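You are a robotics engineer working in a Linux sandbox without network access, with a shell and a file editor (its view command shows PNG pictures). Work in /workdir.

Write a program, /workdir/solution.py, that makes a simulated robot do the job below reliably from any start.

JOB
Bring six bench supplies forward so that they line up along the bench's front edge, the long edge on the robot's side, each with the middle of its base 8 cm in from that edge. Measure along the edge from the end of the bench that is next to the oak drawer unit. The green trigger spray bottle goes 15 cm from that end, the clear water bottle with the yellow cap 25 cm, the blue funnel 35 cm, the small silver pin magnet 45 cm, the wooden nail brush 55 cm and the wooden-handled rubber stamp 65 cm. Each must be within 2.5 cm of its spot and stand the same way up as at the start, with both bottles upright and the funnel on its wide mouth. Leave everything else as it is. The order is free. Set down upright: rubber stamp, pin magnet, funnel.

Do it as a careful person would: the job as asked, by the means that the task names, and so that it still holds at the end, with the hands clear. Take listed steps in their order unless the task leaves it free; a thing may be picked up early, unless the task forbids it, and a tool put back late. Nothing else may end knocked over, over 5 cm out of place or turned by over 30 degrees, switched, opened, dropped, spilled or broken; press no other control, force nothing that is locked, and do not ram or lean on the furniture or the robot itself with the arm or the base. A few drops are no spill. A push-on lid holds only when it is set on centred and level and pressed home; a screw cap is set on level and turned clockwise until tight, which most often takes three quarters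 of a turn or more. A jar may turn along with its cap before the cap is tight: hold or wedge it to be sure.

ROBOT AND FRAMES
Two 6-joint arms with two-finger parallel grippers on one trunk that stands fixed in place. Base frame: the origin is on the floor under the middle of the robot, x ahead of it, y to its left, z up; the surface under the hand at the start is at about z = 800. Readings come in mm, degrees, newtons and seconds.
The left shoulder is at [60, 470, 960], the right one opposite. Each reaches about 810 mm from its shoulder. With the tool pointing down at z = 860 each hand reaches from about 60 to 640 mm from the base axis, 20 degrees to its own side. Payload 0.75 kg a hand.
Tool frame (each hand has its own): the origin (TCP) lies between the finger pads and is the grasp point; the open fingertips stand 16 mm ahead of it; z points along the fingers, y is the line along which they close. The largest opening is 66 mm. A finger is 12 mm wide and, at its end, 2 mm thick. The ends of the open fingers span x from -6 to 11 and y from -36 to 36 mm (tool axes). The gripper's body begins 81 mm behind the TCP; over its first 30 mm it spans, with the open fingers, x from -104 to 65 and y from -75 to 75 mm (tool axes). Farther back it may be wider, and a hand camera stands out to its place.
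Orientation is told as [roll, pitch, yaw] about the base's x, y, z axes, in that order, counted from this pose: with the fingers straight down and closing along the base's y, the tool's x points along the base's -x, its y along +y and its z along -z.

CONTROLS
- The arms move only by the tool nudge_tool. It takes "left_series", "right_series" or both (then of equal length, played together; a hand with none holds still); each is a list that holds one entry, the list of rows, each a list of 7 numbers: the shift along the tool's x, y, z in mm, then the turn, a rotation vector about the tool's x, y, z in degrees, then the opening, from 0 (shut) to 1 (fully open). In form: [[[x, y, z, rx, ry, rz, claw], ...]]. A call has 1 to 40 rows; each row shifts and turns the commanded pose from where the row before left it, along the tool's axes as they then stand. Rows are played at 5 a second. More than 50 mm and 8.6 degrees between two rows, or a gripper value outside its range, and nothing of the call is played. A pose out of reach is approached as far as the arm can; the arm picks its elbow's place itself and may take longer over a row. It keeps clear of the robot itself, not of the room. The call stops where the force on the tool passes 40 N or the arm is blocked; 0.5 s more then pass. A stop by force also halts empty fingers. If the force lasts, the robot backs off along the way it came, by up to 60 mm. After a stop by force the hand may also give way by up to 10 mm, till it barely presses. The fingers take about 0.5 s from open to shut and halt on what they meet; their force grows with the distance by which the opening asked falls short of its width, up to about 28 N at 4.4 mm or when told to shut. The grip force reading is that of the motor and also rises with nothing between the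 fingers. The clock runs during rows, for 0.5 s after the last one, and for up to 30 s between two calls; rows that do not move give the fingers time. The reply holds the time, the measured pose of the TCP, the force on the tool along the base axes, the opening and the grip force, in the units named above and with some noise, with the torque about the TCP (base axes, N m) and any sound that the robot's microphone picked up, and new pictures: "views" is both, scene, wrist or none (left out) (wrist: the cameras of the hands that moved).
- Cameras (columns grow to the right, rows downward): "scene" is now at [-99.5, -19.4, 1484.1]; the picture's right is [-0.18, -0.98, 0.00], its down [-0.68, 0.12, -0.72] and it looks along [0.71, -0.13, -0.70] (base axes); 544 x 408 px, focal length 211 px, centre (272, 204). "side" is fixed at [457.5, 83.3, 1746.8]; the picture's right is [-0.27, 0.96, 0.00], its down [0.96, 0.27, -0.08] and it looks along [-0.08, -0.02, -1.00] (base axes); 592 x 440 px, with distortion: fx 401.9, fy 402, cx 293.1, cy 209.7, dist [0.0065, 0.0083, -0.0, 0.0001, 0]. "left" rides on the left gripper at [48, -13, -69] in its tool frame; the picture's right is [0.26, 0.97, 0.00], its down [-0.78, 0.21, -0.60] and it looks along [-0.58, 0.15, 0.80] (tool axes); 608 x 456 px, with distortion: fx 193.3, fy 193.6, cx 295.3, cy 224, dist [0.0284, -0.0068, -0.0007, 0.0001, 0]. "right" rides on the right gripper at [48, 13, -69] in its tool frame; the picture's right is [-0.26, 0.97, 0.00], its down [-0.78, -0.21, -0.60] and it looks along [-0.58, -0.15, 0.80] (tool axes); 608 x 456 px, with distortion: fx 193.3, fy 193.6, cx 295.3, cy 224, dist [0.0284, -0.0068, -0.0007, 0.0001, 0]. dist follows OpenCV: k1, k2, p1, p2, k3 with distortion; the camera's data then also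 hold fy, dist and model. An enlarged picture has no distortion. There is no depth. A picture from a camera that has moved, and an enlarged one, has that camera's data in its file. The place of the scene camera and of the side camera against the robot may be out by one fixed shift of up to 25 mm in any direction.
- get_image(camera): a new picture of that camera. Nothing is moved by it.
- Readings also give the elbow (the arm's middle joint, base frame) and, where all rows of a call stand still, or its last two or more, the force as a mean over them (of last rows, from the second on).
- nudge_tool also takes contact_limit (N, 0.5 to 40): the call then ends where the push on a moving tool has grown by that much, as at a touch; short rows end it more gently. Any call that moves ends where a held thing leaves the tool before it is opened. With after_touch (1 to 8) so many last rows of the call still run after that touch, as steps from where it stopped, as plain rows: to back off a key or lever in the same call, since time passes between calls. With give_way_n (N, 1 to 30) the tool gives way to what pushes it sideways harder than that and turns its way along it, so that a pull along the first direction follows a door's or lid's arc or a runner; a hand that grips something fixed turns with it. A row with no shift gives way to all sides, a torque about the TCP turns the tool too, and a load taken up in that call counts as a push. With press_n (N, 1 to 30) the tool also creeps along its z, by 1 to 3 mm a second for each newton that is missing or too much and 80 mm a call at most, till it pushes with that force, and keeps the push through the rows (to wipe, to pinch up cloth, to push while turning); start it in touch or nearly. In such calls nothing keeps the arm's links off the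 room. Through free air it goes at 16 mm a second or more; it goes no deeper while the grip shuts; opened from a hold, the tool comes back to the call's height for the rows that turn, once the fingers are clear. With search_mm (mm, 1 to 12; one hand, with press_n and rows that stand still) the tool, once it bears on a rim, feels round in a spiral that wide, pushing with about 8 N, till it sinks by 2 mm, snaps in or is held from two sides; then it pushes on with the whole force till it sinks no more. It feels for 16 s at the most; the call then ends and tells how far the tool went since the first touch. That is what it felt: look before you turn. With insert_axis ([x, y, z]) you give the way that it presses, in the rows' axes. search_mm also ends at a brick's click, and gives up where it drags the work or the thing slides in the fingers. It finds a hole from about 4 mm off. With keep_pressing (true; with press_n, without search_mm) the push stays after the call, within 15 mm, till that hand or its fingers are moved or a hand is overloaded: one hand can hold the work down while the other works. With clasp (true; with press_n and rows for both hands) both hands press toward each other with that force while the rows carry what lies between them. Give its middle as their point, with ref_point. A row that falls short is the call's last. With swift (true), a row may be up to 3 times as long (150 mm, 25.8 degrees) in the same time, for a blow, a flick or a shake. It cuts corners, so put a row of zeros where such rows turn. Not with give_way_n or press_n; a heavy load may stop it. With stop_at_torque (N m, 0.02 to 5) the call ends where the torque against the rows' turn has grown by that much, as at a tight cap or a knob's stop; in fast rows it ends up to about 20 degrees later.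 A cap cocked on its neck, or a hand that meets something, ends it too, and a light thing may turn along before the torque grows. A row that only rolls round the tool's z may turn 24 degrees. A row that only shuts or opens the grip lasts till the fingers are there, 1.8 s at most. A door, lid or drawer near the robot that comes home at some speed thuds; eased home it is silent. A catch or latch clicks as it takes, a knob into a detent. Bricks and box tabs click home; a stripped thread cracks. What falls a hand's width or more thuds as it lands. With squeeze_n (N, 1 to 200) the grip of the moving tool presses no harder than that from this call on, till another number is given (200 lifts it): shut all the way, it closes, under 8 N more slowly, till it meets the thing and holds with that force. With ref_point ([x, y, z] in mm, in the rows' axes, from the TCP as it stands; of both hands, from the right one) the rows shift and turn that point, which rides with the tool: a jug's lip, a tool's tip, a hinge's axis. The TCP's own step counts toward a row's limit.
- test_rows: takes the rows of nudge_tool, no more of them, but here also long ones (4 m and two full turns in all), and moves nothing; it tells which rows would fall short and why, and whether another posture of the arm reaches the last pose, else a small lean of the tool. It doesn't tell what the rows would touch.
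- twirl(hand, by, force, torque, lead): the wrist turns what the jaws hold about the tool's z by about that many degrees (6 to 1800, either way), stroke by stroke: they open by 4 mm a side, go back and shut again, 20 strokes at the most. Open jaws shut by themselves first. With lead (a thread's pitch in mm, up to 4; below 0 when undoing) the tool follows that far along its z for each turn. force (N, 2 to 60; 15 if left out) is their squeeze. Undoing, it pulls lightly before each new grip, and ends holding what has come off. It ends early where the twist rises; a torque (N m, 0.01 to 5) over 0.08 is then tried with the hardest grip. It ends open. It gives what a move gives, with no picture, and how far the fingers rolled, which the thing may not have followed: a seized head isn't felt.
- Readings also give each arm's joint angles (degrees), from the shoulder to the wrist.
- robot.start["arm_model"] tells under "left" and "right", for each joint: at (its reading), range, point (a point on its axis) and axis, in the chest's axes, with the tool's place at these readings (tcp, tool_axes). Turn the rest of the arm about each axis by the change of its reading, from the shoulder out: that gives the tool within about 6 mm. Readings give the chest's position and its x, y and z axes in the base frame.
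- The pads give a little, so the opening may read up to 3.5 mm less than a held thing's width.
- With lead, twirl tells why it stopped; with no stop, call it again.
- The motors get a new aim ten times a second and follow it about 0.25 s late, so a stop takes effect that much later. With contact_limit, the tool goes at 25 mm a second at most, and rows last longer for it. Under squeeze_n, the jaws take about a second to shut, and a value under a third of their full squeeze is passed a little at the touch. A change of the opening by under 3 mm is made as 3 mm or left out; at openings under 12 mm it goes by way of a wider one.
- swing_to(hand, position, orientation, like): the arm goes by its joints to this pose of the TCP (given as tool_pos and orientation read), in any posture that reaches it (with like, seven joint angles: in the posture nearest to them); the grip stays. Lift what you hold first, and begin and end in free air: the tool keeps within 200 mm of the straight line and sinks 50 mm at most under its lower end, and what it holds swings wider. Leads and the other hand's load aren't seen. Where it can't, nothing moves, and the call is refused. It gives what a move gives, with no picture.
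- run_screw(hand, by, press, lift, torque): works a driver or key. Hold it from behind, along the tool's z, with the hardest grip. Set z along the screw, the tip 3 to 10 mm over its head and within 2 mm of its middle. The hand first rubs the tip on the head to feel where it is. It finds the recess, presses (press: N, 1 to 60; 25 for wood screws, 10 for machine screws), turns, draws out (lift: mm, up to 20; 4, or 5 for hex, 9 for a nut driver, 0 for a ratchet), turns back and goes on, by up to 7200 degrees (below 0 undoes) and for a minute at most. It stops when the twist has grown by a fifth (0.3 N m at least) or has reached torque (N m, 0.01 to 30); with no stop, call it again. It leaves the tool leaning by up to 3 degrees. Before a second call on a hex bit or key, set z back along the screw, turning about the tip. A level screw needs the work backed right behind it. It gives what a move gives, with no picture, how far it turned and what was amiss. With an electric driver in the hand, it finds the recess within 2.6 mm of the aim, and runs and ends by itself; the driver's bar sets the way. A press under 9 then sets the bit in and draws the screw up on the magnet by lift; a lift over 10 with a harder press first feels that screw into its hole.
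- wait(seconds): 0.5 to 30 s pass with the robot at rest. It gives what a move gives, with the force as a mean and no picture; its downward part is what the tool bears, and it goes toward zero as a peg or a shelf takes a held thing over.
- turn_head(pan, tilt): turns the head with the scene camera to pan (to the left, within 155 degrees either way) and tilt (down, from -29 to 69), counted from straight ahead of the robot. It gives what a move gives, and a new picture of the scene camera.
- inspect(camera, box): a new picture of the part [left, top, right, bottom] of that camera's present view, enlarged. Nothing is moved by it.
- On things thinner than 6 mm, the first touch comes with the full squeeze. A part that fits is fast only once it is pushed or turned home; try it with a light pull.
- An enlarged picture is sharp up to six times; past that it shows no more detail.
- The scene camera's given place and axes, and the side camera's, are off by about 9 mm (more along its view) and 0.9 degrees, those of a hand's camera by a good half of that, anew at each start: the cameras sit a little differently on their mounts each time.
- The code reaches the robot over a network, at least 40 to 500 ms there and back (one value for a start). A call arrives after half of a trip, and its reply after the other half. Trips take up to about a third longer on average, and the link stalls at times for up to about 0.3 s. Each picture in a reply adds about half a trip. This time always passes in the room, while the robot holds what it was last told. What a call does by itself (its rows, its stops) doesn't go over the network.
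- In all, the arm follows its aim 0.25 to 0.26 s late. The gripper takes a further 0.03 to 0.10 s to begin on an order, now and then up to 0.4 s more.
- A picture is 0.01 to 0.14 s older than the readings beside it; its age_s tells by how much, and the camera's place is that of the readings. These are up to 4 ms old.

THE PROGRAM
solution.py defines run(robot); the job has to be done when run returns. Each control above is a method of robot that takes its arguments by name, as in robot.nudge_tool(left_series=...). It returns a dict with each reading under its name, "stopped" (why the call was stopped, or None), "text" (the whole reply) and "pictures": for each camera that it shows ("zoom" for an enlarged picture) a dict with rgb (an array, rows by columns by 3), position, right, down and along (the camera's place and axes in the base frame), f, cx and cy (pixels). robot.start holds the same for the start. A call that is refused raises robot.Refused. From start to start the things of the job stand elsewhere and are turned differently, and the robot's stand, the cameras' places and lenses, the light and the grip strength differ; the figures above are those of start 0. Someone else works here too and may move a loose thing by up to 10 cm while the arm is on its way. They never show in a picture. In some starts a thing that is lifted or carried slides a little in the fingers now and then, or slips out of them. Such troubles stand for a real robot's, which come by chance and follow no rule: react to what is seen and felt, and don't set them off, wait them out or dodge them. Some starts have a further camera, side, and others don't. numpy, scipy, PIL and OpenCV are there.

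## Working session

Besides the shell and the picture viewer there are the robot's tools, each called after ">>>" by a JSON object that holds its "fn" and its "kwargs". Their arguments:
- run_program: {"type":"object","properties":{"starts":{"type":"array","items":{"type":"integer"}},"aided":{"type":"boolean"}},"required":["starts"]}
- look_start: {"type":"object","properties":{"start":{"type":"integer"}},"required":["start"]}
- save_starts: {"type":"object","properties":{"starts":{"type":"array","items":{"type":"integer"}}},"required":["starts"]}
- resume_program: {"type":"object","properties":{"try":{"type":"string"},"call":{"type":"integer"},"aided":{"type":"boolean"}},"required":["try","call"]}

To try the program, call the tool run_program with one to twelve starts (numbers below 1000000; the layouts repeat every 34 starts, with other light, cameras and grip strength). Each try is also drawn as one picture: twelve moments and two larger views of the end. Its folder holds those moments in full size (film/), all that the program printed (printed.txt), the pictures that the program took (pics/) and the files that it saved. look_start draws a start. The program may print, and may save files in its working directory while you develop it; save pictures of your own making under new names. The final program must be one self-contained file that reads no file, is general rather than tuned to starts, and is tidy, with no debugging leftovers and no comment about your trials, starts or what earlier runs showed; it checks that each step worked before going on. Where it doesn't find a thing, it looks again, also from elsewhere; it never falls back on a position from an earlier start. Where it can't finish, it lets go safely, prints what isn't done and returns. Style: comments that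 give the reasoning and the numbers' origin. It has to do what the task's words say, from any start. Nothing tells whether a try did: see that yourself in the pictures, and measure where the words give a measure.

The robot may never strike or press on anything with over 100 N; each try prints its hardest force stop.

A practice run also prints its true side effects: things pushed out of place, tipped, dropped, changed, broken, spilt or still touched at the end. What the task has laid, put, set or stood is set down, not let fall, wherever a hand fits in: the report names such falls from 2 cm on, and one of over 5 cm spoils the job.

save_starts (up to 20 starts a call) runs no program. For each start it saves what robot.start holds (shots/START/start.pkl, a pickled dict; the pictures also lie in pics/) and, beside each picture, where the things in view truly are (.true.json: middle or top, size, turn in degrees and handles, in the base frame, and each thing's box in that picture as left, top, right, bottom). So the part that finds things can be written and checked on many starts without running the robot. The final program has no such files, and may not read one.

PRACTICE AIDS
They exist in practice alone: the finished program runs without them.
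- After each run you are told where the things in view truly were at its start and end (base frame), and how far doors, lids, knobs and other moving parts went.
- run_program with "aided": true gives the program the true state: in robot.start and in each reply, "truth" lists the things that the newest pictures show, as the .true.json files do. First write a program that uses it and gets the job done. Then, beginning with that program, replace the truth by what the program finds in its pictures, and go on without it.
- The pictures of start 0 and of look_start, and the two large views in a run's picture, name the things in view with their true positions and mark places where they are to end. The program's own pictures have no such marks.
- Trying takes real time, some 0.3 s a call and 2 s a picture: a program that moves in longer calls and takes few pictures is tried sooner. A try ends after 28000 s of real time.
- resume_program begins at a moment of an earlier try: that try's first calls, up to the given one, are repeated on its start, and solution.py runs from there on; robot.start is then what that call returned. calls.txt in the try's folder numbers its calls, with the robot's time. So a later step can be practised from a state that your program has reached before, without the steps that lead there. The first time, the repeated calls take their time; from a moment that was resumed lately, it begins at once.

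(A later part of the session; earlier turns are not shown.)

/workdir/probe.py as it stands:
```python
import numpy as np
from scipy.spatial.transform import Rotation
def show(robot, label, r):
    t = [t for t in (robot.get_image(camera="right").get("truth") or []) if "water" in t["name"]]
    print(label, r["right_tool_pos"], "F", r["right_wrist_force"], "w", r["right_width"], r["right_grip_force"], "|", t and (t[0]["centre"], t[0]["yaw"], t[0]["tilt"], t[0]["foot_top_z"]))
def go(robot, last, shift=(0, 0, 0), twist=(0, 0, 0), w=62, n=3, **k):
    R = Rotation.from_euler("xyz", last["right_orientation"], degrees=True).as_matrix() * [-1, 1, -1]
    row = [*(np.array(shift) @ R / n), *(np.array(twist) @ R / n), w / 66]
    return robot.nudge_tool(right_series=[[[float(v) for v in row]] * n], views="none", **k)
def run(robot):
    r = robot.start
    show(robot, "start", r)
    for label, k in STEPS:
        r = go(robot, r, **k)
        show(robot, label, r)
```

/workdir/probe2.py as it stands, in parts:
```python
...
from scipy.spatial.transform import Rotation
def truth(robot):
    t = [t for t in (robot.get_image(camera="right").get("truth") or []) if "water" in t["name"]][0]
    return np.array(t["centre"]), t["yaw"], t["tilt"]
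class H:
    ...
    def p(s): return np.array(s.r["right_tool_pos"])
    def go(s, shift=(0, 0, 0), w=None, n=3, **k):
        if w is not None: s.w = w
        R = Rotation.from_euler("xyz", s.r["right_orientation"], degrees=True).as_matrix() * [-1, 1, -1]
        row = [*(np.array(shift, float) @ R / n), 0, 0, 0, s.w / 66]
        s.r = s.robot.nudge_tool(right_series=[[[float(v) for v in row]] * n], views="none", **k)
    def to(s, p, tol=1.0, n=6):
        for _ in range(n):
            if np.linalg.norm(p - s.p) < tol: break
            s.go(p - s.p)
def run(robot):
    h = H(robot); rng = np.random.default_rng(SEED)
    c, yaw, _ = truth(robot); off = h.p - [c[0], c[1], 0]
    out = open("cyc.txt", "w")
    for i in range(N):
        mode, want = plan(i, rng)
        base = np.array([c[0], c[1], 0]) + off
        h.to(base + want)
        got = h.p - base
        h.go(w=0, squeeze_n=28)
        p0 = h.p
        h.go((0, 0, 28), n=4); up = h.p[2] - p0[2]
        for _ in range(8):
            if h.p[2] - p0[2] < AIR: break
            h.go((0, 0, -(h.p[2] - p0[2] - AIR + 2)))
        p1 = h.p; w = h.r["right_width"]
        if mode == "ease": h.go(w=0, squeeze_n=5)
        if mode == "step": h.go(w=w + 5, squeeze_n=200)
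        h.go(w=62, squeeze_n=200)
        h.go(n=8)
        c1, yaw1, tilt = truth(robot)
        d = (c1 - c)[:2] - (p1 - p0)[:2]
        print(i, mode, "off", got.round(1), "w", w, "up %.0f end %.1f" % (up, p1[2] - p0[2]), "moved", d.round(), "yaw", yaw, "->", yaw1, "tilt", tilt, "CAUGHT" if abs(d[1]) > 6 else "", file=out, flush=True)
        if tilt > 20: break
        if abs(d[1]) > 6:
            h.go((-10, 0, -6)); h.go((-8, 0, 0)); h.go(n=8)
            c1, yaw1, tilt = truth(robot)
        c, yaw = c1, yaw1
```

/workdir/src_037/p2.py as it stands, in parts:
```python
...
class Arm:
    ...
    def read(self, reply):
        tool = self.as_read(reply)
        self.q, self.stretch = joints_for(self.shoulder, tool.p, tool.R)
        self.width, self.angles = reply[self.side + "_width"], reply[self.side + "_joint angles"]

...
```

```bash
cd /workdir && python3 - <<'E'
s=open('probe2.py').read()
s=s.replace("        h.to(base + want)\n","        h.to(base + want, 1.5, 4)\n").replace("""        h.go((0, 0, 28), n=4); up = h.p[2] - p0[2]
""","""        h.go((0.15 * (465 - c[0]), 0.15 * (-112 - c[1]), 28), n=4); up = h.p[2] - p0[2]
""").replace("        p1 = h.p; w =","        h.go((0, 0, -PUSH))\n        p1 = h.p; w =").replace("def go(s,","calls = 86\n    def go(s,").replace("        if w is not None: s.w = w\n","        H.calls += 1\n        if w is not None: s.w = w\n").replace("def truth(robot):\n","def truth(robot):\n    H.calls += 1\n").replace('        if mode == "ease"','        at = H.calls\n        if mode == "ease"').replace('print(i, mode,','print(i, at, mode,')
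open('probe2.py','w').write(s)
E
(cat probe2.py; cat <<'E'
SEED, N, AIR, PUSH = 1, 90, 3, 3
def plan(i, rng):
    return "plain", np.array([rng.uniform(-1, 4), rng.uniform(-1, 1), rng.uniform(-7, -1)])
E
) > solution.py
```

```text
(no output)
```

>>> {"fn": "resume_program", "kwargs": {"try": "035_start9194", "call": 86, "aided": true}}

```text
start 9194: the program ran to its end; ended at 1628 s after 1091 calls; force stops 0; side effects: none; picture: runs/051_start9194/film.png
truly, at the start (base frame, mm): nail brush middle [390.0, 12.0, 817.0], turned -90.0 degrees; laminate bench middle [810.0, 700.0, 400.0], turned -90.0 degrees; rubber stamp middle [676.0, 272.0, 839.0], turned -90.0 degrees; steel pin magnet middle [617.0, 253.0, 813.0], turned -26.0 degrees; trigger spray bottle middle [538.0, -265.0, 912.0], turned -90.0 degrees; water bottle middle [465.0, -112.0, 906.0], turned 179.0 degrees; funnel middle [650.0, 70.0, 862.0], turned -90.0 degrees; lid middle [465.0, -112.0, 1010.0], turned 179.0 degrees; spray bottle trigger middle [538.0, -234.0, 980.0], turned to -0.0 degrees (shut 0.0, open 20.0)
truly, at the end (base frame, mm): nail brush middle [353.0, 147.0, 817.0], turned -90.0 degrees; laminate bench middle [810.0, 700.0, 400.0], turned -90.0 degrees; rubber stamp middle [676.0, 272.0, 839.0], turned -90.0 degrees; steel pin magnet middle [617.0, 253.0, 813.0], turned -26.0 degrees; trigger spray bottle middle [538.0, -265.0, 912.0], turned -90.0 degrees; water bottle middle [459.0, -101.0, 906.0], turned -169.0 degrees; funnel middle [650.0, 70.0, 862.0], turned -90.0 degrees; lid middle [459.0, -101.0, 1010.0], turned -169.0 degrees; spray bottle trigger middle [538.0, -234.0, 980.0], turned to -0.0 degrees (shut 0.0, open 20.0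); measuring jug middle [750.0, -270.0, 872.0], turned -90.0 degrees; big amethyst cluster middle [612.0, 477.0, 829.0], turned -90.0 degrees; pale amethyst middle [659.0, 459.0, 829.0], turned -90.0 degrees; long dark amethyst middle [655.0, 509.0, 824.0], turned -90.0 degrees; small dark amethyst middle [683.0, 451.0, 818.0], turned -90.0 degrees
truly, parts that move: spray bottle trigger turns from 0 (shut) to 20 (open) degrees: -0 at the start, -0 to -0 on the way, -0 at the end
```

```bash
cd /workdir && cat $(ls -d runs/*_start9194 | tail -1)/cyc.txt
```

```text
0 96 plain off [ 1.7  0.1 -5.7] w 27.3 up 12 end 0.4 moved [-1.  2.] yaw 179.0 -> -179.0 tilt 0 
1 107 plain off [ 3.8 -0.8 -4.2] w 27.0 up 17 end 0.0 moved [-2. -1.] yaw -179.0 -> -179.0 tilt 0 
2 119 plain off [ 2.4  0.3 -3.3] w 27.9 up 20 end 1.6 moved [-0.  1.] yaw -179.0 -> -178.0 tilt 0 
3 132 plain off [-1.7  0.5 -5.7] w 27.6 up 15 end 0.5 moved [0. 1.] yaw -178.0 -> -178.0 tilt 0 
4 145 plain off [ 1.8  1.7 -3.1] w 27.3 up 14 end 0.3 moved [-2. -1.] yaw -178.0 -> -178.0 tilt 0 
5 158 plain off [ 1.3 -0.6 -0.8] w 28.2 up 17 end 0.1 moved [-0.  2.] yaw -178.0 -> -177.0 tilt 0 
6 170 plain off [-0.1 -0.2 -2.3] w 27.9 up 15 end 0.1 moved [-2.  0.] yaw -177.0 -> -177.0 tilt 0 
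7 182 plain off [-0.1 -0.1  0.4] w 30.0 up 16 end 0.8 moved [-1.  2.] yaw -177.0 -> -177.0 tilt 0 
8 194 plain off [ 3.3  0.2 -4.4] w 26.7 up 11 end -0.1 moved [-3.  1.] yaw -177.0 -> -176.0 tilt 0 
9 206 plain off [-0.3 -0.2  3.8] w 30.0 up 20 end 0.3 moved [-3.  0.] yaw -176.0 -> -175.0 tilt 0 
10 217 plain off [ 2.1 -0.7 -2.8] w 27.3 up 15 end 0.1 moved [-2. -1.] yaw -175.0 -> -175.0 tilt 0 
11 229 plain off [ 2.2  0.6 -2.5] w 27.6 up 15 end 0.4 moved [-0.  2.] yaw -175.0 -> -175.0 tilt 0 
12 240 plain off [-0.7 -0.2 -4.5] w 27.3 up 15 end 0.8 moved [0. 1.] yaw -175.0 -> -175.0 tilt 0 
13 252 plain off [-0.3  0.5  1.5] w 28.8 up 14 end 1.8 moved [-1.  2.] yaw -175.0 -> -174.0 tilt 0 
14 264 plain off [ 1.5 -0.3 -1.6] w 27.6 up 13 end 0.3 moved [-3. -3.] yaw -174.0 -> -173.0 tilt 0 
15 277 plain off [ 1.3 -0.2 -1.4] w 28.5 up 19 end 0.1 moved [0. 0.] yaw -173.0 -> -173.0 tilt 0 
16 288 plain off [ 0.5  0.4 -3.3] w 27.6 up 15 end 0.2 moved [-2.  2.] yaw -173.0 -> -173.0 tilt 0 
17 299 plain off [ 3.   0.1 -3. ] w 27.3 up 17 end 0.1 moved [-1.  0.] yaw -173.0 -> -173.0 tilt 0 
18 312 plain off [-0.6 -1.1 -4.6] w 27.6 up 16 end 0.2 moved [ 0. -1.] yaw -173.0 -> -172.0 tilt 0 
19 324 plain off [ 3.9  0.7 -7. ] w 26.4 up 16 end 1.0 moved [-0.  2.] yaw -172.0 -> -172.0 tilt 0 
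20 336 plain off [-0.5 -1.  -2.4] w 28.5 up 18 end 0.1 moved [-0. -0.] yaw -172.0 -> -172.0 tilt 0 
21 348 plain off [ 3.   0.3 -5.4] w 26.7 up 16 end 0.2 moved [-3.  0.] yaw -172.0 -> -172.0 tilt 0 
22 360 plain off [-0.6 -0.3 -2.6] w 28.2 up 22 end 0.0 moved [-2. -0.] yaw -172.0 -> -172.0 tilt 0 
23 372 plain off [ 4.5 -1.2 -3.1] w 27.0 up 16 end 0.1 moved [-2. -1.] yaw -172.0 -> -172.0 tilt 0 
24 385 plain off [ 1.6 -2.  -6.7] w 27.3 up 20 end 0.0 moved [-1.  1.] yaw -172.0 -> -171.0 tilt 0 
25 396 plain off [-1.6  0.1 -1.7] w 28.8 up 20 end -0.2 moved [-0.  2.] yaw -171.0 -> -171.0 tilt 0 
26 409 plain off [ 3.9  0.1 -5.8] w 26.7 up 9 end 0.5 moved [-2.  1.] yaw -171.0 -> -171.0 tilt 0 
27 422 plain off [-0.8  0.4 -5.4] w 27.6 up 19 end 0.3 moved [-1.  1.] yaw -171.0 -> -171.0 tilt 0 
28 434 plain off [3.9 0.1 1. ] w 27.6 up 14 end 0.2 moved [-2. -1.] yaw -171.0 -> -171.0 tilt 0 
29 446 plain off [-0.8 -0.5 -4.3] w 27.9 up 19 end 0.2 moved [0. 0.] yaw -171.0 -> -171.0 tilt 0 
30 457 plain off [ 3.1 -1.  -3.7] w 26.7 up 15 end 0.2 moved [-5.  3.] yaw -171.0 -> -175.0 tilt 0 
31 468 plain off [-1.3 -0.8 -4.7] w 28.5 up 19 end 0.5 moved [-1.  2.] yaw -175.0 -> -175.0 tilt 0 
32 481 plain off [-0.6  0.5 -5.5] w 27.9 up 13 end 0.5 moved [0. 1.] yaw -175.0 -> -176.0 tilt 0 
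33 494 plain off [ 3.9  0.8 -2.9] w 27.0 up 16 end 0.0 moved [-3.  0.] yaw -176.0 -> -176.0 tilt 0 
34 506 plain off [ 2.4  0.3 -1. ] w 28.2 up 20 end -0.4 moved [-1.  2.] yaw -176.0 -> -176.0 tilt 0 
35 517 plain off [ 0.4 -0.1 -6.6] w 28.2 up 14 end 0.8 moved [3. 1.] yaw -176.0 -> -177.0 tilt 0 
36 529 plain off [ 4.1 -0.9 -6.5] w 26.7 up 15 end -0.1 moved [-3. -0.] yaw -177.0 -> -177.0 tilt 0 
37 541 plain off [-1.3 -0.8  0.3] w 30.0 up 21 end 0.5 moved [ 4. -1.] yaw -177.0 -> -177.0 tilt 0 
38 553 plain off [ 2.6 -1.  -3.9] w 27.0 up 12 end 0.2 moved [-3. -1.] yaw -177.0 -> -177.0 tilt 0 
39 566 plain off [0.8 0.8 1.6] w 29.1 up 18 end -0.1 moved [-1. -1.] yaw -177.0 -> -178.0 tilt 0 
40 575 plain off [ 2.2  1.6 -2.1] w 27.0 up 12 end 2.0 moved [-1.  1.] yaw -178.0 -> -177.0 tilt 0 
41 588 plain off [ 0.1 -0.2 -7.3] w 28.2 up 18 end 0.3 moved [1. 1.] yaw -177.0 -> -177.0 tilt 0 
42 600 plain off [-0.4 -0.4 -2.6] w 27.6 up 13 end 1.3 moved [-2.  1.] yaw -177.0 -> -176.0 tilt 0 
43 610 plain off [ 1.7  0.  -3.3] w 27.0 up 13 end 0.1 moved [-2.  0.] yaw -176.0 -> -176.0 tilt 0 
44 623 plain off [ 4.2  0.8 -0.3] w 27.6 up 18 end -0.3 moved [-1.  3.] yaw -176.0 -> -175.0 tilt 0 
45 636 plain off [2.7 0.5 0.5] w 28.5 up 17 end 0.0 moved [-3.  0.] yaw -175.0 -> -175.0 tilt 0 
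46 648 plain off [ 2.   0.2 -5.2] w 27.3 up 17 end 0.0 moved [1. 1.] yaw -175.0 -> -175.0 tilt 0 
47 659 plain off [ 2.2 -0.9 -6.1] w 27.0 up 9 end 1.1 moved [-2.  1.] yaw -175.0 -> -175.0 tilt 0 
48 670 plain off [ 1.7  1.4 -6. ] w 27.3 up 14 end 0.3 moved [-3. 17.] yaw -175.0 -> -179.0 tilt 0 CAUGHT
49 686 plain off [ 1.9 -0.3 -9.5] w 27.3 up 17 end 1.9 moved [-1.  1.] yaw -179.0 -> -176.0 tilt 0 
50 698 plain off [ 4.2 -0.2 -2.5] w 27.0 up 12 end 1.8 moved [-1. -1.] yaw -176.0 -> -176.0 tilt 0 
51 711 plain off [ 2.5 -0.5 -0.2] w 28.2 up 17 end -0.4 moved [-2.  1.] yaw -176.0 -> -175.0 tilt 0 
52 724 plain off [-0.2  0.2 -2.9] w 28.5 up 15 end -0.1 moved [-2. 19.] yaw -175.0 -> -171.0 tilt 1 CAUGHT
53 741 plain off [ 3.  -1.6 -5.8] w 27.0 up 12 end 0.5 moved [-3. -2.] yaw -171.0 -> -171.0 tilt 0 
54 753 plain off [ 1.9  0.3 -2.5] w 28.2 up 14 end 0.7 moved [-2. -2.] yaw -171.0 -> -171.0 tilt 0 
55 762 plain off [ 1.2 -0.2 -1.1] w 28.2 up 14 end 0.4 moved [-2. -2.] yaw -171.0 -> -171.0 tilt 0 
56 773 plain off [-0.1  0.5 -2.3] w 27.9 up 14 end 0.4 moved [-1. -1.] yaw -171.0 -> -171.0 tilt 0 
57 782 plain off [ 1.4  0.9 -4.6] w 27.3 up 14 end 0.9 moved [-1. -0.] yaw -171.0 -> -171.0 tilt 0 
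58 792 plain off [ 1.9 -0.5 -7. ] w 27.3 up 14 end 1.0 moved [ 2. -1.] yaw -171.0 -> -171.0 tilt 0 
59 805 plain off [ 1.5  2.  -2.7] w 27.3 up 14 end -0.3 moved [-2.  1.] yaw -171.0 -> -171.0 tilt 0 
60 817 plain off [ 1.6 -0.6 -8.7] w 27.3 up 16 end 2.2 moved [2. 1.] yaw -171.0 -> -171.0 tilt 0 
61 829 plain off [ 4.  -1.2 -4.4] w 26.4 up 13 end 0.6 moved [-0.  3.] yaw -171.0 -> -170.0 tilt 0 
62 842 plain off [4.3 1.2 2. ] w 28.2 up 13 end 0.1 moved [-3. -2.] yaw -170.0 -> -170.0 tilt 0 
63 854 plain off [ 1.9  1.1 -0.6] w 27.9 up 18 end 1.2 moved [-1.  1.] yaw -170.0 -> -170.0 tilt 0 
64 868 plain off [ 0.1  0.1 -9.1] w 27.3 up 16 end 2.5 moved [2. 2.] yaw -170.0 -> -170.0 tilt 0 
65 881 plain off [2.4 0.2 0.1] w 27.9 up 14 end 0.1 moved [-3. -2.] yaw -170.0 -> -170.0 tilt 0 
66 893 plain off [-1.3  0.5 -0.8] w 28.5 up 17 end 2.0 moved [-2.  2.] yaw -170.0 -> -170.0 tilt 0 
67 906 plain off [ 0.9  0.2 -3.7] w 27.6 up 16 end 0.3 moved [-1.  1.] yaw -170.0 -> -170.0 tilt 0 
68 919 plain off [ 3.8  0.7 -1.3] w 27.3 up 18 end 0.1 moved [-4. -2.] yaw -170.0 -> -170.0 tilt 0 
69 932 plain off [ 0.   1.3 -3.7] w 27.9 up 18 end 0.3 moved [-0.  4.] yaw -170.0 -> -170.0 tilt 0 
70 945 plain off [-1.3  1.3 -5.4] w 27.9 up 13 end 0.4 moved [-0.  3.] yaw -170.0 -> -169.0 tilt 0 
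71 956 plain off [ 3.2 -0.9 -4.1] w 27.0 up 16 end 0.1 moved [-1.  2.] yaw -169.0 -> -169.0 tilt 0 
72 969 plain off [-2.2 -1.7 -4.1] w 28.5 up 15 end -0.2 moved [-2.  0.] yaw -169.0 -> -169.0 tilt 0 
73 981 plain off [ 2.6 -0.5  2.1] w 28.8 up 17 end 0.5 moved [-2. -1.] yaw -169.0 -> -169.0 tilt 0 
74 994 plain off [-1.3  0.1 -9.3] w 27.9 up 14 end 2.3 moved [1. 0.] yaw -169.0 -> -169.0 tilt 0 
75 1006 plain off [ 4.   0.8 -2. ] w 27.0 up 14 end 0.1 moved [-2. -4.] yaw -169.0 -> -169.0 tilt 0 
76 1018 plain off [-1.  -0.5 -1.2] w 28.2 up 20 end 0.2 moved [-1.  2.] yaw -169.0 -> -168.0 tilt 0 
77 1028 plain off [ 1.1 -1.4 -1.4] w 28.2 up 16 end 0.0 moved [0. 1.] yaw -168.0 -> -168.0 tilt 0 
78 1039 plain off [ 3.9 -0.4 -3. ] w 27.0 up 16 end -0.2 moved [-0.  1.] yaw -168.0 -> -169.0 tilt 0 
79 1051 plain off [ 2.9  1.6 -6.9] w 26.4 up 13 end 1.1 moved [-1.  3.] yaw -169.0 -> -169.0 tilt 0 
80 1063 plain off [-0.4 -0.1 -3.5] w 28.5 up 15 end 1.7 moved [-1.  1.] yaw -169.0 -> -169.0 tilt 0 
81 1074 plain off [ 2.6 -1.1 -6.2] w 27.0 up 11 end 2.6 moved [2. 0.] yaw -169.0 -> -170.0 tilt 0 
82 1087 plain off [-0.3 -0.2 -0.4] w 28.2 up 12 end 0.3 moved [-2. -1.] yaw -170.0 -> -169.0 tilt 0 
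83 1097 plain off [ 2.7  0.4 -6.6] w 27.0 up 14 end 2.1 moved [4. 2.] yaw -169.0 -> -169.0 tilt 0 
84 1110 plain off [ 1.7  0.9 -2.8] w 27.3 up 12 end -0.1 moved [-3.  1.] yaw -169.0 -> -169.0 tilt 0 
85 1123 plain off [-0.2 -0.9 -6.7] w 27.9 up 18 end 0.2 moved [-2.  0.] yaw -169.0 -> -170.0 tilt 0 
86 1133 plain off [ 0.3 -0.3 -5.4] w 27.9 up 15 end 1.2 moved [-1.  0.] yaw -170.0 -> -169.0 tilt 0 
87 1145 plain off [ 4.   0.2 -6.2] w 26.7 up 14 end -0.1 moved [-2.  0.] yaw -169.0 -> -170.0 tilt 0 
88 1162 plain off [ 2.7 -1.7 -9.7] w 26.7 up 16 end 2.7 moved [ 0. -2.] yaw -170.0 -> -169.0 tilt 0 
89 1174 plain off [ 4.5  0.5 -2.3] w 27.3 up 19 end 0.3 moved [-1.  2.] yaw -169.0 -> -169.0 tilt 0 
```

```bash
cd /workdir && ls -d runs/05*_start9194 && sed -n '668,674p;722,727p' runs/051_start9194/calls.txt && (cat probe.py; echo 'STEPS=[("open",dict(squeeze_n=200)),("wait",dict(n=8))]') > solution.py
```

```text
runs/050_start9194
runs/051_start9194
668 928.3 s nudge_tool
669 929.5 s nudge_tool
670 930.8 s nudge_tool
671 932.5 s nudge_tool
672 934.7 s nudge_tool
673 934.9 s get_image
674 936.2 s nudge_tool
722 1002.1 s nudge_tool
723 1003.4 s nudge_tool
724 1004.6 s nudge_tool
725 1006.1 s nudge_tool
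726 1008.4 s nudge_tool
727 1008.5 s get_image
```

>>> {"fn": "resume_program", "kwargs": {"try": "051_start9194", "call": 670, "aided": true}}

```text
start 9194: the program ran to its end; ended at 935 s after 5 calls; force stops 0; side effects: none; picture: runs/052_start9194/film.png
truly, at the start (base frame, mm): nail brush middle [390.0, 12.0, 817.0], turned -90.0 degrees; laminate bench middle [810.0, 700.0, 400.0], turned -90.0 degrees; rubber stamp middle [676.0, 272.0, 839.0], turned -90.0 degrees; steel pin magnet middle [617.0, 253.0, 813.0], turned -26.0 degrees; trigger spray bottle middle [538.0, -265.0, 912.0], turned -90.0 degrees; water bottle middle [465.0, -112.0, 906.0], turned 179.0 degrees; funnel middle [650.0, 70.0, 862.0], turned -90.0 degrees; lid middle [465.0, -112.0, 1010.0], turned 179.0 degrees; spray bottle trigger middle [538.0, -234.0, 980.0], turned to -0.0 degrees (shut 0.0, open 20.0)
truly, at the end (base frame, mm): nail brush middle [353.0, 147.0, 817.0], turned -90.0 degrees; laminate bench middle [810.0, 700.0, 400.0], turned -90.0 degrees; rubber stamp middle [676.0, 272.0, 839.0], turned -90.0 degrees; steel pin magnet middle [617.0, 253.0, 813.0], turned -26.0 degrees; trigger spray bottle middle [538.0, -265.0, 912.0], turned -90.0 degrees; water bottle middle [449.0, -83.0, 906.0], turned -178.0 degrees; funnel middle [650.0, 70.0, 862.0], turned -90.0 degrees; lid middle [449.0, -83.0, 1010.0], turned -178.0 degrees; spray bottle trigger middle [538.0, -234.0, 980.0], turned to -0.0 degrees (shut 0.0, open 20.0); measuring jug middle [750.0, -270.0, 872.0], turned -90.0 degrees; big amethyst cluster middle [612.0, 477.0, 829.0], turned -90.0 degrees; pale amethyst middle [659.0, 459.0, 829.0], turned -90.0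 degrees; long dark amethyst middle [655.0, 509.0, 824.0], turned -90.0 degrees; small dark amethyst middle [683.0, 451.0, 818.0], turned -90.0 degrees
truly, parts that move: spray bottle trigger turns from 0 (shut) to 20 (open) degrees: -0 at the start, -0 to -0 on the way, -0 at the end
start [460.2, -100.2, 999.1] F [4.7, 6.9, 3.5] w 27.3 26.5 | ([451.0, -99.0, 907.0], -175.0, 1, [800.0, 1014.0])
open [461.9, -101.1, 999.8] F [5.8, 5.8, 2.7] w 62.1 0.0 | ([449.0, -83.0, 906.0], -178.0, 0, [800.0, 1013.0])
wait [461.8, -101.1, 999.8] F [4.2, 5.2, 1.8] w 62.1 0.0 | ([449.0, -83.0, 906.0], -178.0, 0, [800.0, 1013.0])
```

```bash
cd /workdir && (cat probe.py; echo 'STEPS=[("ease",dict(w=0,squeeze_n=5,n=3)),("open",dict(squeeze_n=200)),("wait",dict(n=8))]') > solution.py
```

```text
(no output)
```

>>> {"fn": "resume_program", "kwargs": {"try": "051_start9194", "call": 670, "aided": true}}

```text
start 9194: the program ran to its end; ended at 937 s after 7 calls; force stops 0; side effects: none; picture: runs/053_start9194/film.png
truly, at the start (base frame, mm): nail brush middle [390.0, 12.0, 817.0], turned -90.0 degrees; laminate bench middle [810.0, 700.0, 400.0], turned -90.0 degrees; rubber stamp middle [676.0, 272.0, 839.0], turned -90.0 degrees; steel pin magnet middle [617.0, 253.0, 813.0], turned -26.0 degrees; trigger spray bottle middle [538.0, -265.0, 912.0], turned -90.0 degrees; water bottle middle [465.0, -112.0, 906.0], turned 179.0 degrees; funnel middle [650.0, 70.0, 862.0], turned -90.0 degrees; lid middle [465.0, -112.0, 1010.0], turned 179.0 degrees; spray bottle trigger middle [538.0, -234.0, 980.0], turned to -0.0 degrees (shut 0.0, open 20.0)
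truly, at the end (base frame, mm): nail brush middle [353.0, 147.0, 817.0], turned -90.0 degrees; laminate bench middle [810.0, 700.0, 400.0], turned -90.0 degrees; rubber stamp middle [676.0, 272.0, 839.0], turned -90.0 degrees; steel pin magnet middle [617.0, 253.0, 813.0], turned -26.0 degrees; trigger spray bottle middle [538.0, -265.0, 912.0], turned -90.0 degrees; water bottle middle [452.0, -101.0, 906.0], turned -175.0 degrees; funnel middle [650.0, 70.0, 862.0], turned -90.0 degrees; lid middle [452.0, -101.0, 1010.0], turned -175.0 degrees; spray bottle trigger middle [538.0, -234.0, 980.0], turned to -0.0 degrees (shut 0.0, open 20.0); measuring jug middle [750.0, -270.0, 872.0], turned -90.0 degrees; big amethyst cluster middle [612.0, 477.0, 829.0], turned -90.0 degrees; pale amethyst middle [659.0, 459.0, 829.0], turned -90.0 degrees; long dark amethyst middle [655.0, 509.0, 824.0], turned -90.0 degrees; small dark amethyst middle [683.0, 451.0, 818.0], turned -90.0 degrees
truly, parts that move: spray bottle trigger turns from 0 (shut) to 20 (open) degrees: -0 at the start, -0 to -0 on the way, -0 at the end
start [460.2, -100.2, 999.1] F [4.7, 6.9, 3.5] w 27.3 26.5 | ([451.0, -99.0, 907.0], -175.0, 1, [800.0, 1014.0])
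ease [461.4, -101.1, 999.4] F [6.3, 6.4, 2.1] w 27.3 7.2 | ([452.0, -100.0, 907.0], -175.0, 1, [800.0, 1014.0])
open [461.4, -101.1, 999.4] F [-2.0, -1.6, -1.8] w 62.4 0.0 | ([452.0, -101.0, 906.0], -175.0, 0, [800.0, 1013.0])
wait [461.5, -101.2, 999.5] F [-1.6, -1.4, -1.7] w 62.4 0.0 | ([452.0, -101.0, 906.0], -175.0, 0, [800.0, 1013.0])
```

>>> {"fn": "resume_program", "kwargs": {"try": "051_start9194", "call": 724, "aided": true}}

```text
start 9194: the program ran to its end; ended at 1010 s after 7 calls; force stops 0; side effects: none; picture: runs/054_start9194/film.png
truly, at the start (base frame, mm): nail brush middle [390.0, 12.0, 817.0], turned -90.0 degrees; laminate bench middle [810.0, 700.0, 400.0], turned -90.0 degrees; rubber stamp middle [676.0, 272.0, 839.0], turned -90.0 degrees; steel pin magnet middle [617.0, 253.0, 813.0], turned -26.0 degrees; trigger spray bottle middle [538.0, -265.0, 912.0], turned -90.0 degrees; water bottle middle [465.0, -112.0, 906.0], turned 179.0 degrees; funnel middle [650.0, 70.0, 862.0], turned -90.0 degrees; lid middle [465.0, -112.0, 1010.0], turned 179.0 degrees; spray bottle trigger middle [538.0, -234.0, 980.0], turned to -0.0 degrees (shut 0.0, open 20.0)
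truly, at the end (base frame, mm): nail brush middle [353.0, 147.0, 817.0], turned -90.0 degrees; laminate bench middle [810.0, 700.0, 400.0], turned -90.0 degrees; rubber stamp middle [676.0, 272.0, 839.0], turned -90.0 degrees; steel pin magnet middle [617.0, 253.0, 813.0], turned -26.0 degrees; trigger spray bottle middle [538.0, -265.0, 912.0], turned -90.0 degrees; water bottle middle [454.0, -79.0, 908.0], turned -173.0 degrees; funnel middle [650.0, 70.0, 862.0], turned -90.0 degrees; lid middle [453.0, -72.0, 1011.0], turned -173.0 degrees; spray bottle trigger middle [538.0, -234.0, 980.0], turned to -0.0 degrees (shut 0.0, open 20.0); measuring jug middle [750.0, -270.0, 872.0], turned -90.0 degrees; big amethyst cluster middle [612.0, 477.0, 829.0], turned -90.0 degrees; pale amethyst middle [659.0, 459.0, 829.0], turned -90.0 degrees; long dark amethyst middle [655.0, 509.0, 824.0], turned -90.0 degrees; small dark amethyst middle [683.0, 451.0, 818.0], turned -90.0 degrees
truly, parts that move: spray bottle trigger turns from 0 (shut) to 20 (open) degrees: -0 at the start, -0 to -0 on the way, -0 at the end
start [460.5, -89.9, 1004.7] F [10.3, 14.6, 5.8] w 28.5 26.7 | ([453.0, -88.0, 907.0], -175.0, 0, [800.0, 1013.0])
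ease [460.9, -90.3, 1004.7] F [7.8, 9.1, 0.6] w 28.5 6.8 | ([454.0, -88.0, 907.0], -175.0, 0, [800.0, 1013.0])
open [461.5, -90.1, 1004.6] F [9.8, 12.3, 3.4] w 61.5 0.1 | ([454.0, -78.0, 908.0], -173.0, 4, [799.0, 1016.0])
wait [461.7, -90.5, 1004.6] F [3.0, 2.7, -2.6] w 61.5 0.0 | ([454.0, -79.0, 908.0], -173.0, 4, [799.0, 1016.0])
```

```bash
cd /workdir && (cat probe.py; echo 'STEPS=[("open",dict(squeeze_n=200)),("wait",dict(n=8))]') > solution.py
```

```text
(no output)
```

>>> {"fn": "resume_program", "kwargs": {"try": "051_start9194", "call": 724, "aided": true}}

```text
start 9194: the program ran to its end; ended at 1009 s after 5 calls; force stops 0; side effects: water bottle/cap is still touched; picture: runs/055_start9194/film.png
truly, at the start (base frame, mm): nail brush middle [390.0, 12.0, 817.0], turned -90.0 degrees; laminate bench middle [810.0, 700.0, 400.0], turned -90.0 degrees; rubber stamp middle [676.0, 272.0, 839.0], turned -90.0 degrees; steel pin magnet middle [617.0, 253.0, 813.0], turned -26.0 degrees; trigger spray bottle middle [538.0, -265.0, 912.0], turned -90.0 degrees; water bottle middle [465.0, -112.0, 906.0], turned 179.0 degrees; funnel middle [650.0, 70.0, 862.0], turned -90.0 degrees; lid middle [465.0, -112.0, 1010.0], turned 179.0 degrees; spray bottle trigger middle [538.0, -234.0, 980.0], turned to -0.0 degrees (shut 0.0, open 20.0)
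truly, at the end (base frame, mm): nail brush middle [353.0, 147.0, 817.0], turned -90.0 degrees; laminate bench middle [810.0, 700.0, 400.0], turned -90.0 degrees; rubber stamp middle [676.0, 272.0, 839.0], turned -90.0 degrees; steel pin magnet middle [617.0, 253.0, 813.0], turned -26.0 degrees; trigger spray bottle middle [538.0, -265.0, 912.0], turned -90.0 degrees; water bottle middle [453.0, -71.0, 907.0], turned -172.0 degrees; funnel middle [650.0, 70.0, 862.0], turned -90.0 degrees; lid middle [453.0, -72.0, 1010.0], turned -172.0 degrees; spray bottle trigger middle [538.0, -234.0, 980.0], turned to -0.0 degrees (shut 0.0, open 20.0); measuring jug middle [750.0, -270.0, 872.0], turned -90.0 degrees; big amethyst cluster middle [612.0, 477.0, 829.0], turned -90.0 degrees; pale amethyst middle [659.0, 459.0, 829.0], turned -90.0 degrees; long dark amethyst middle [655.0, 509.0, 824.0], turned -90.0 degrees; small dark amethyst middle [683.0, 451.0, 818.0], turned -90.0 degrees
truly, parts that move: spray bottle trigger turns from 0 (shut) to 20 (open) degrees: -0 at the start, -0 to -0 on the way, -0 at the end
start [460.5, -89.9, 1004.7] F [10.3, 14.6, 5.8] w 28.5 26.7 | ([453.0, -88.0, 907.0], -175.0, 0, [800.0, 1013.0])
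open [461.4, -90.6, 1005.2] F [4.8, 5.1, 0.4] w 61.5 0.0 | ([453.0, -71.0, 907.0], -172.0, 1, [800.0, 1014.0])
wait [461.4, -90.6, 1005.3] F [3.4, 4.7, -0.6] w 61.5 0.0 | ([453.0, -71.0, 907.0], -172.0, 1, [800.0, 1014.0])
```

```bash
cd /workdir && cp solution_037.py solution.py && md5sum solution.py
```

```text
d07292bcf04aaf59f1e78a6be3bb5822  solution.py
```

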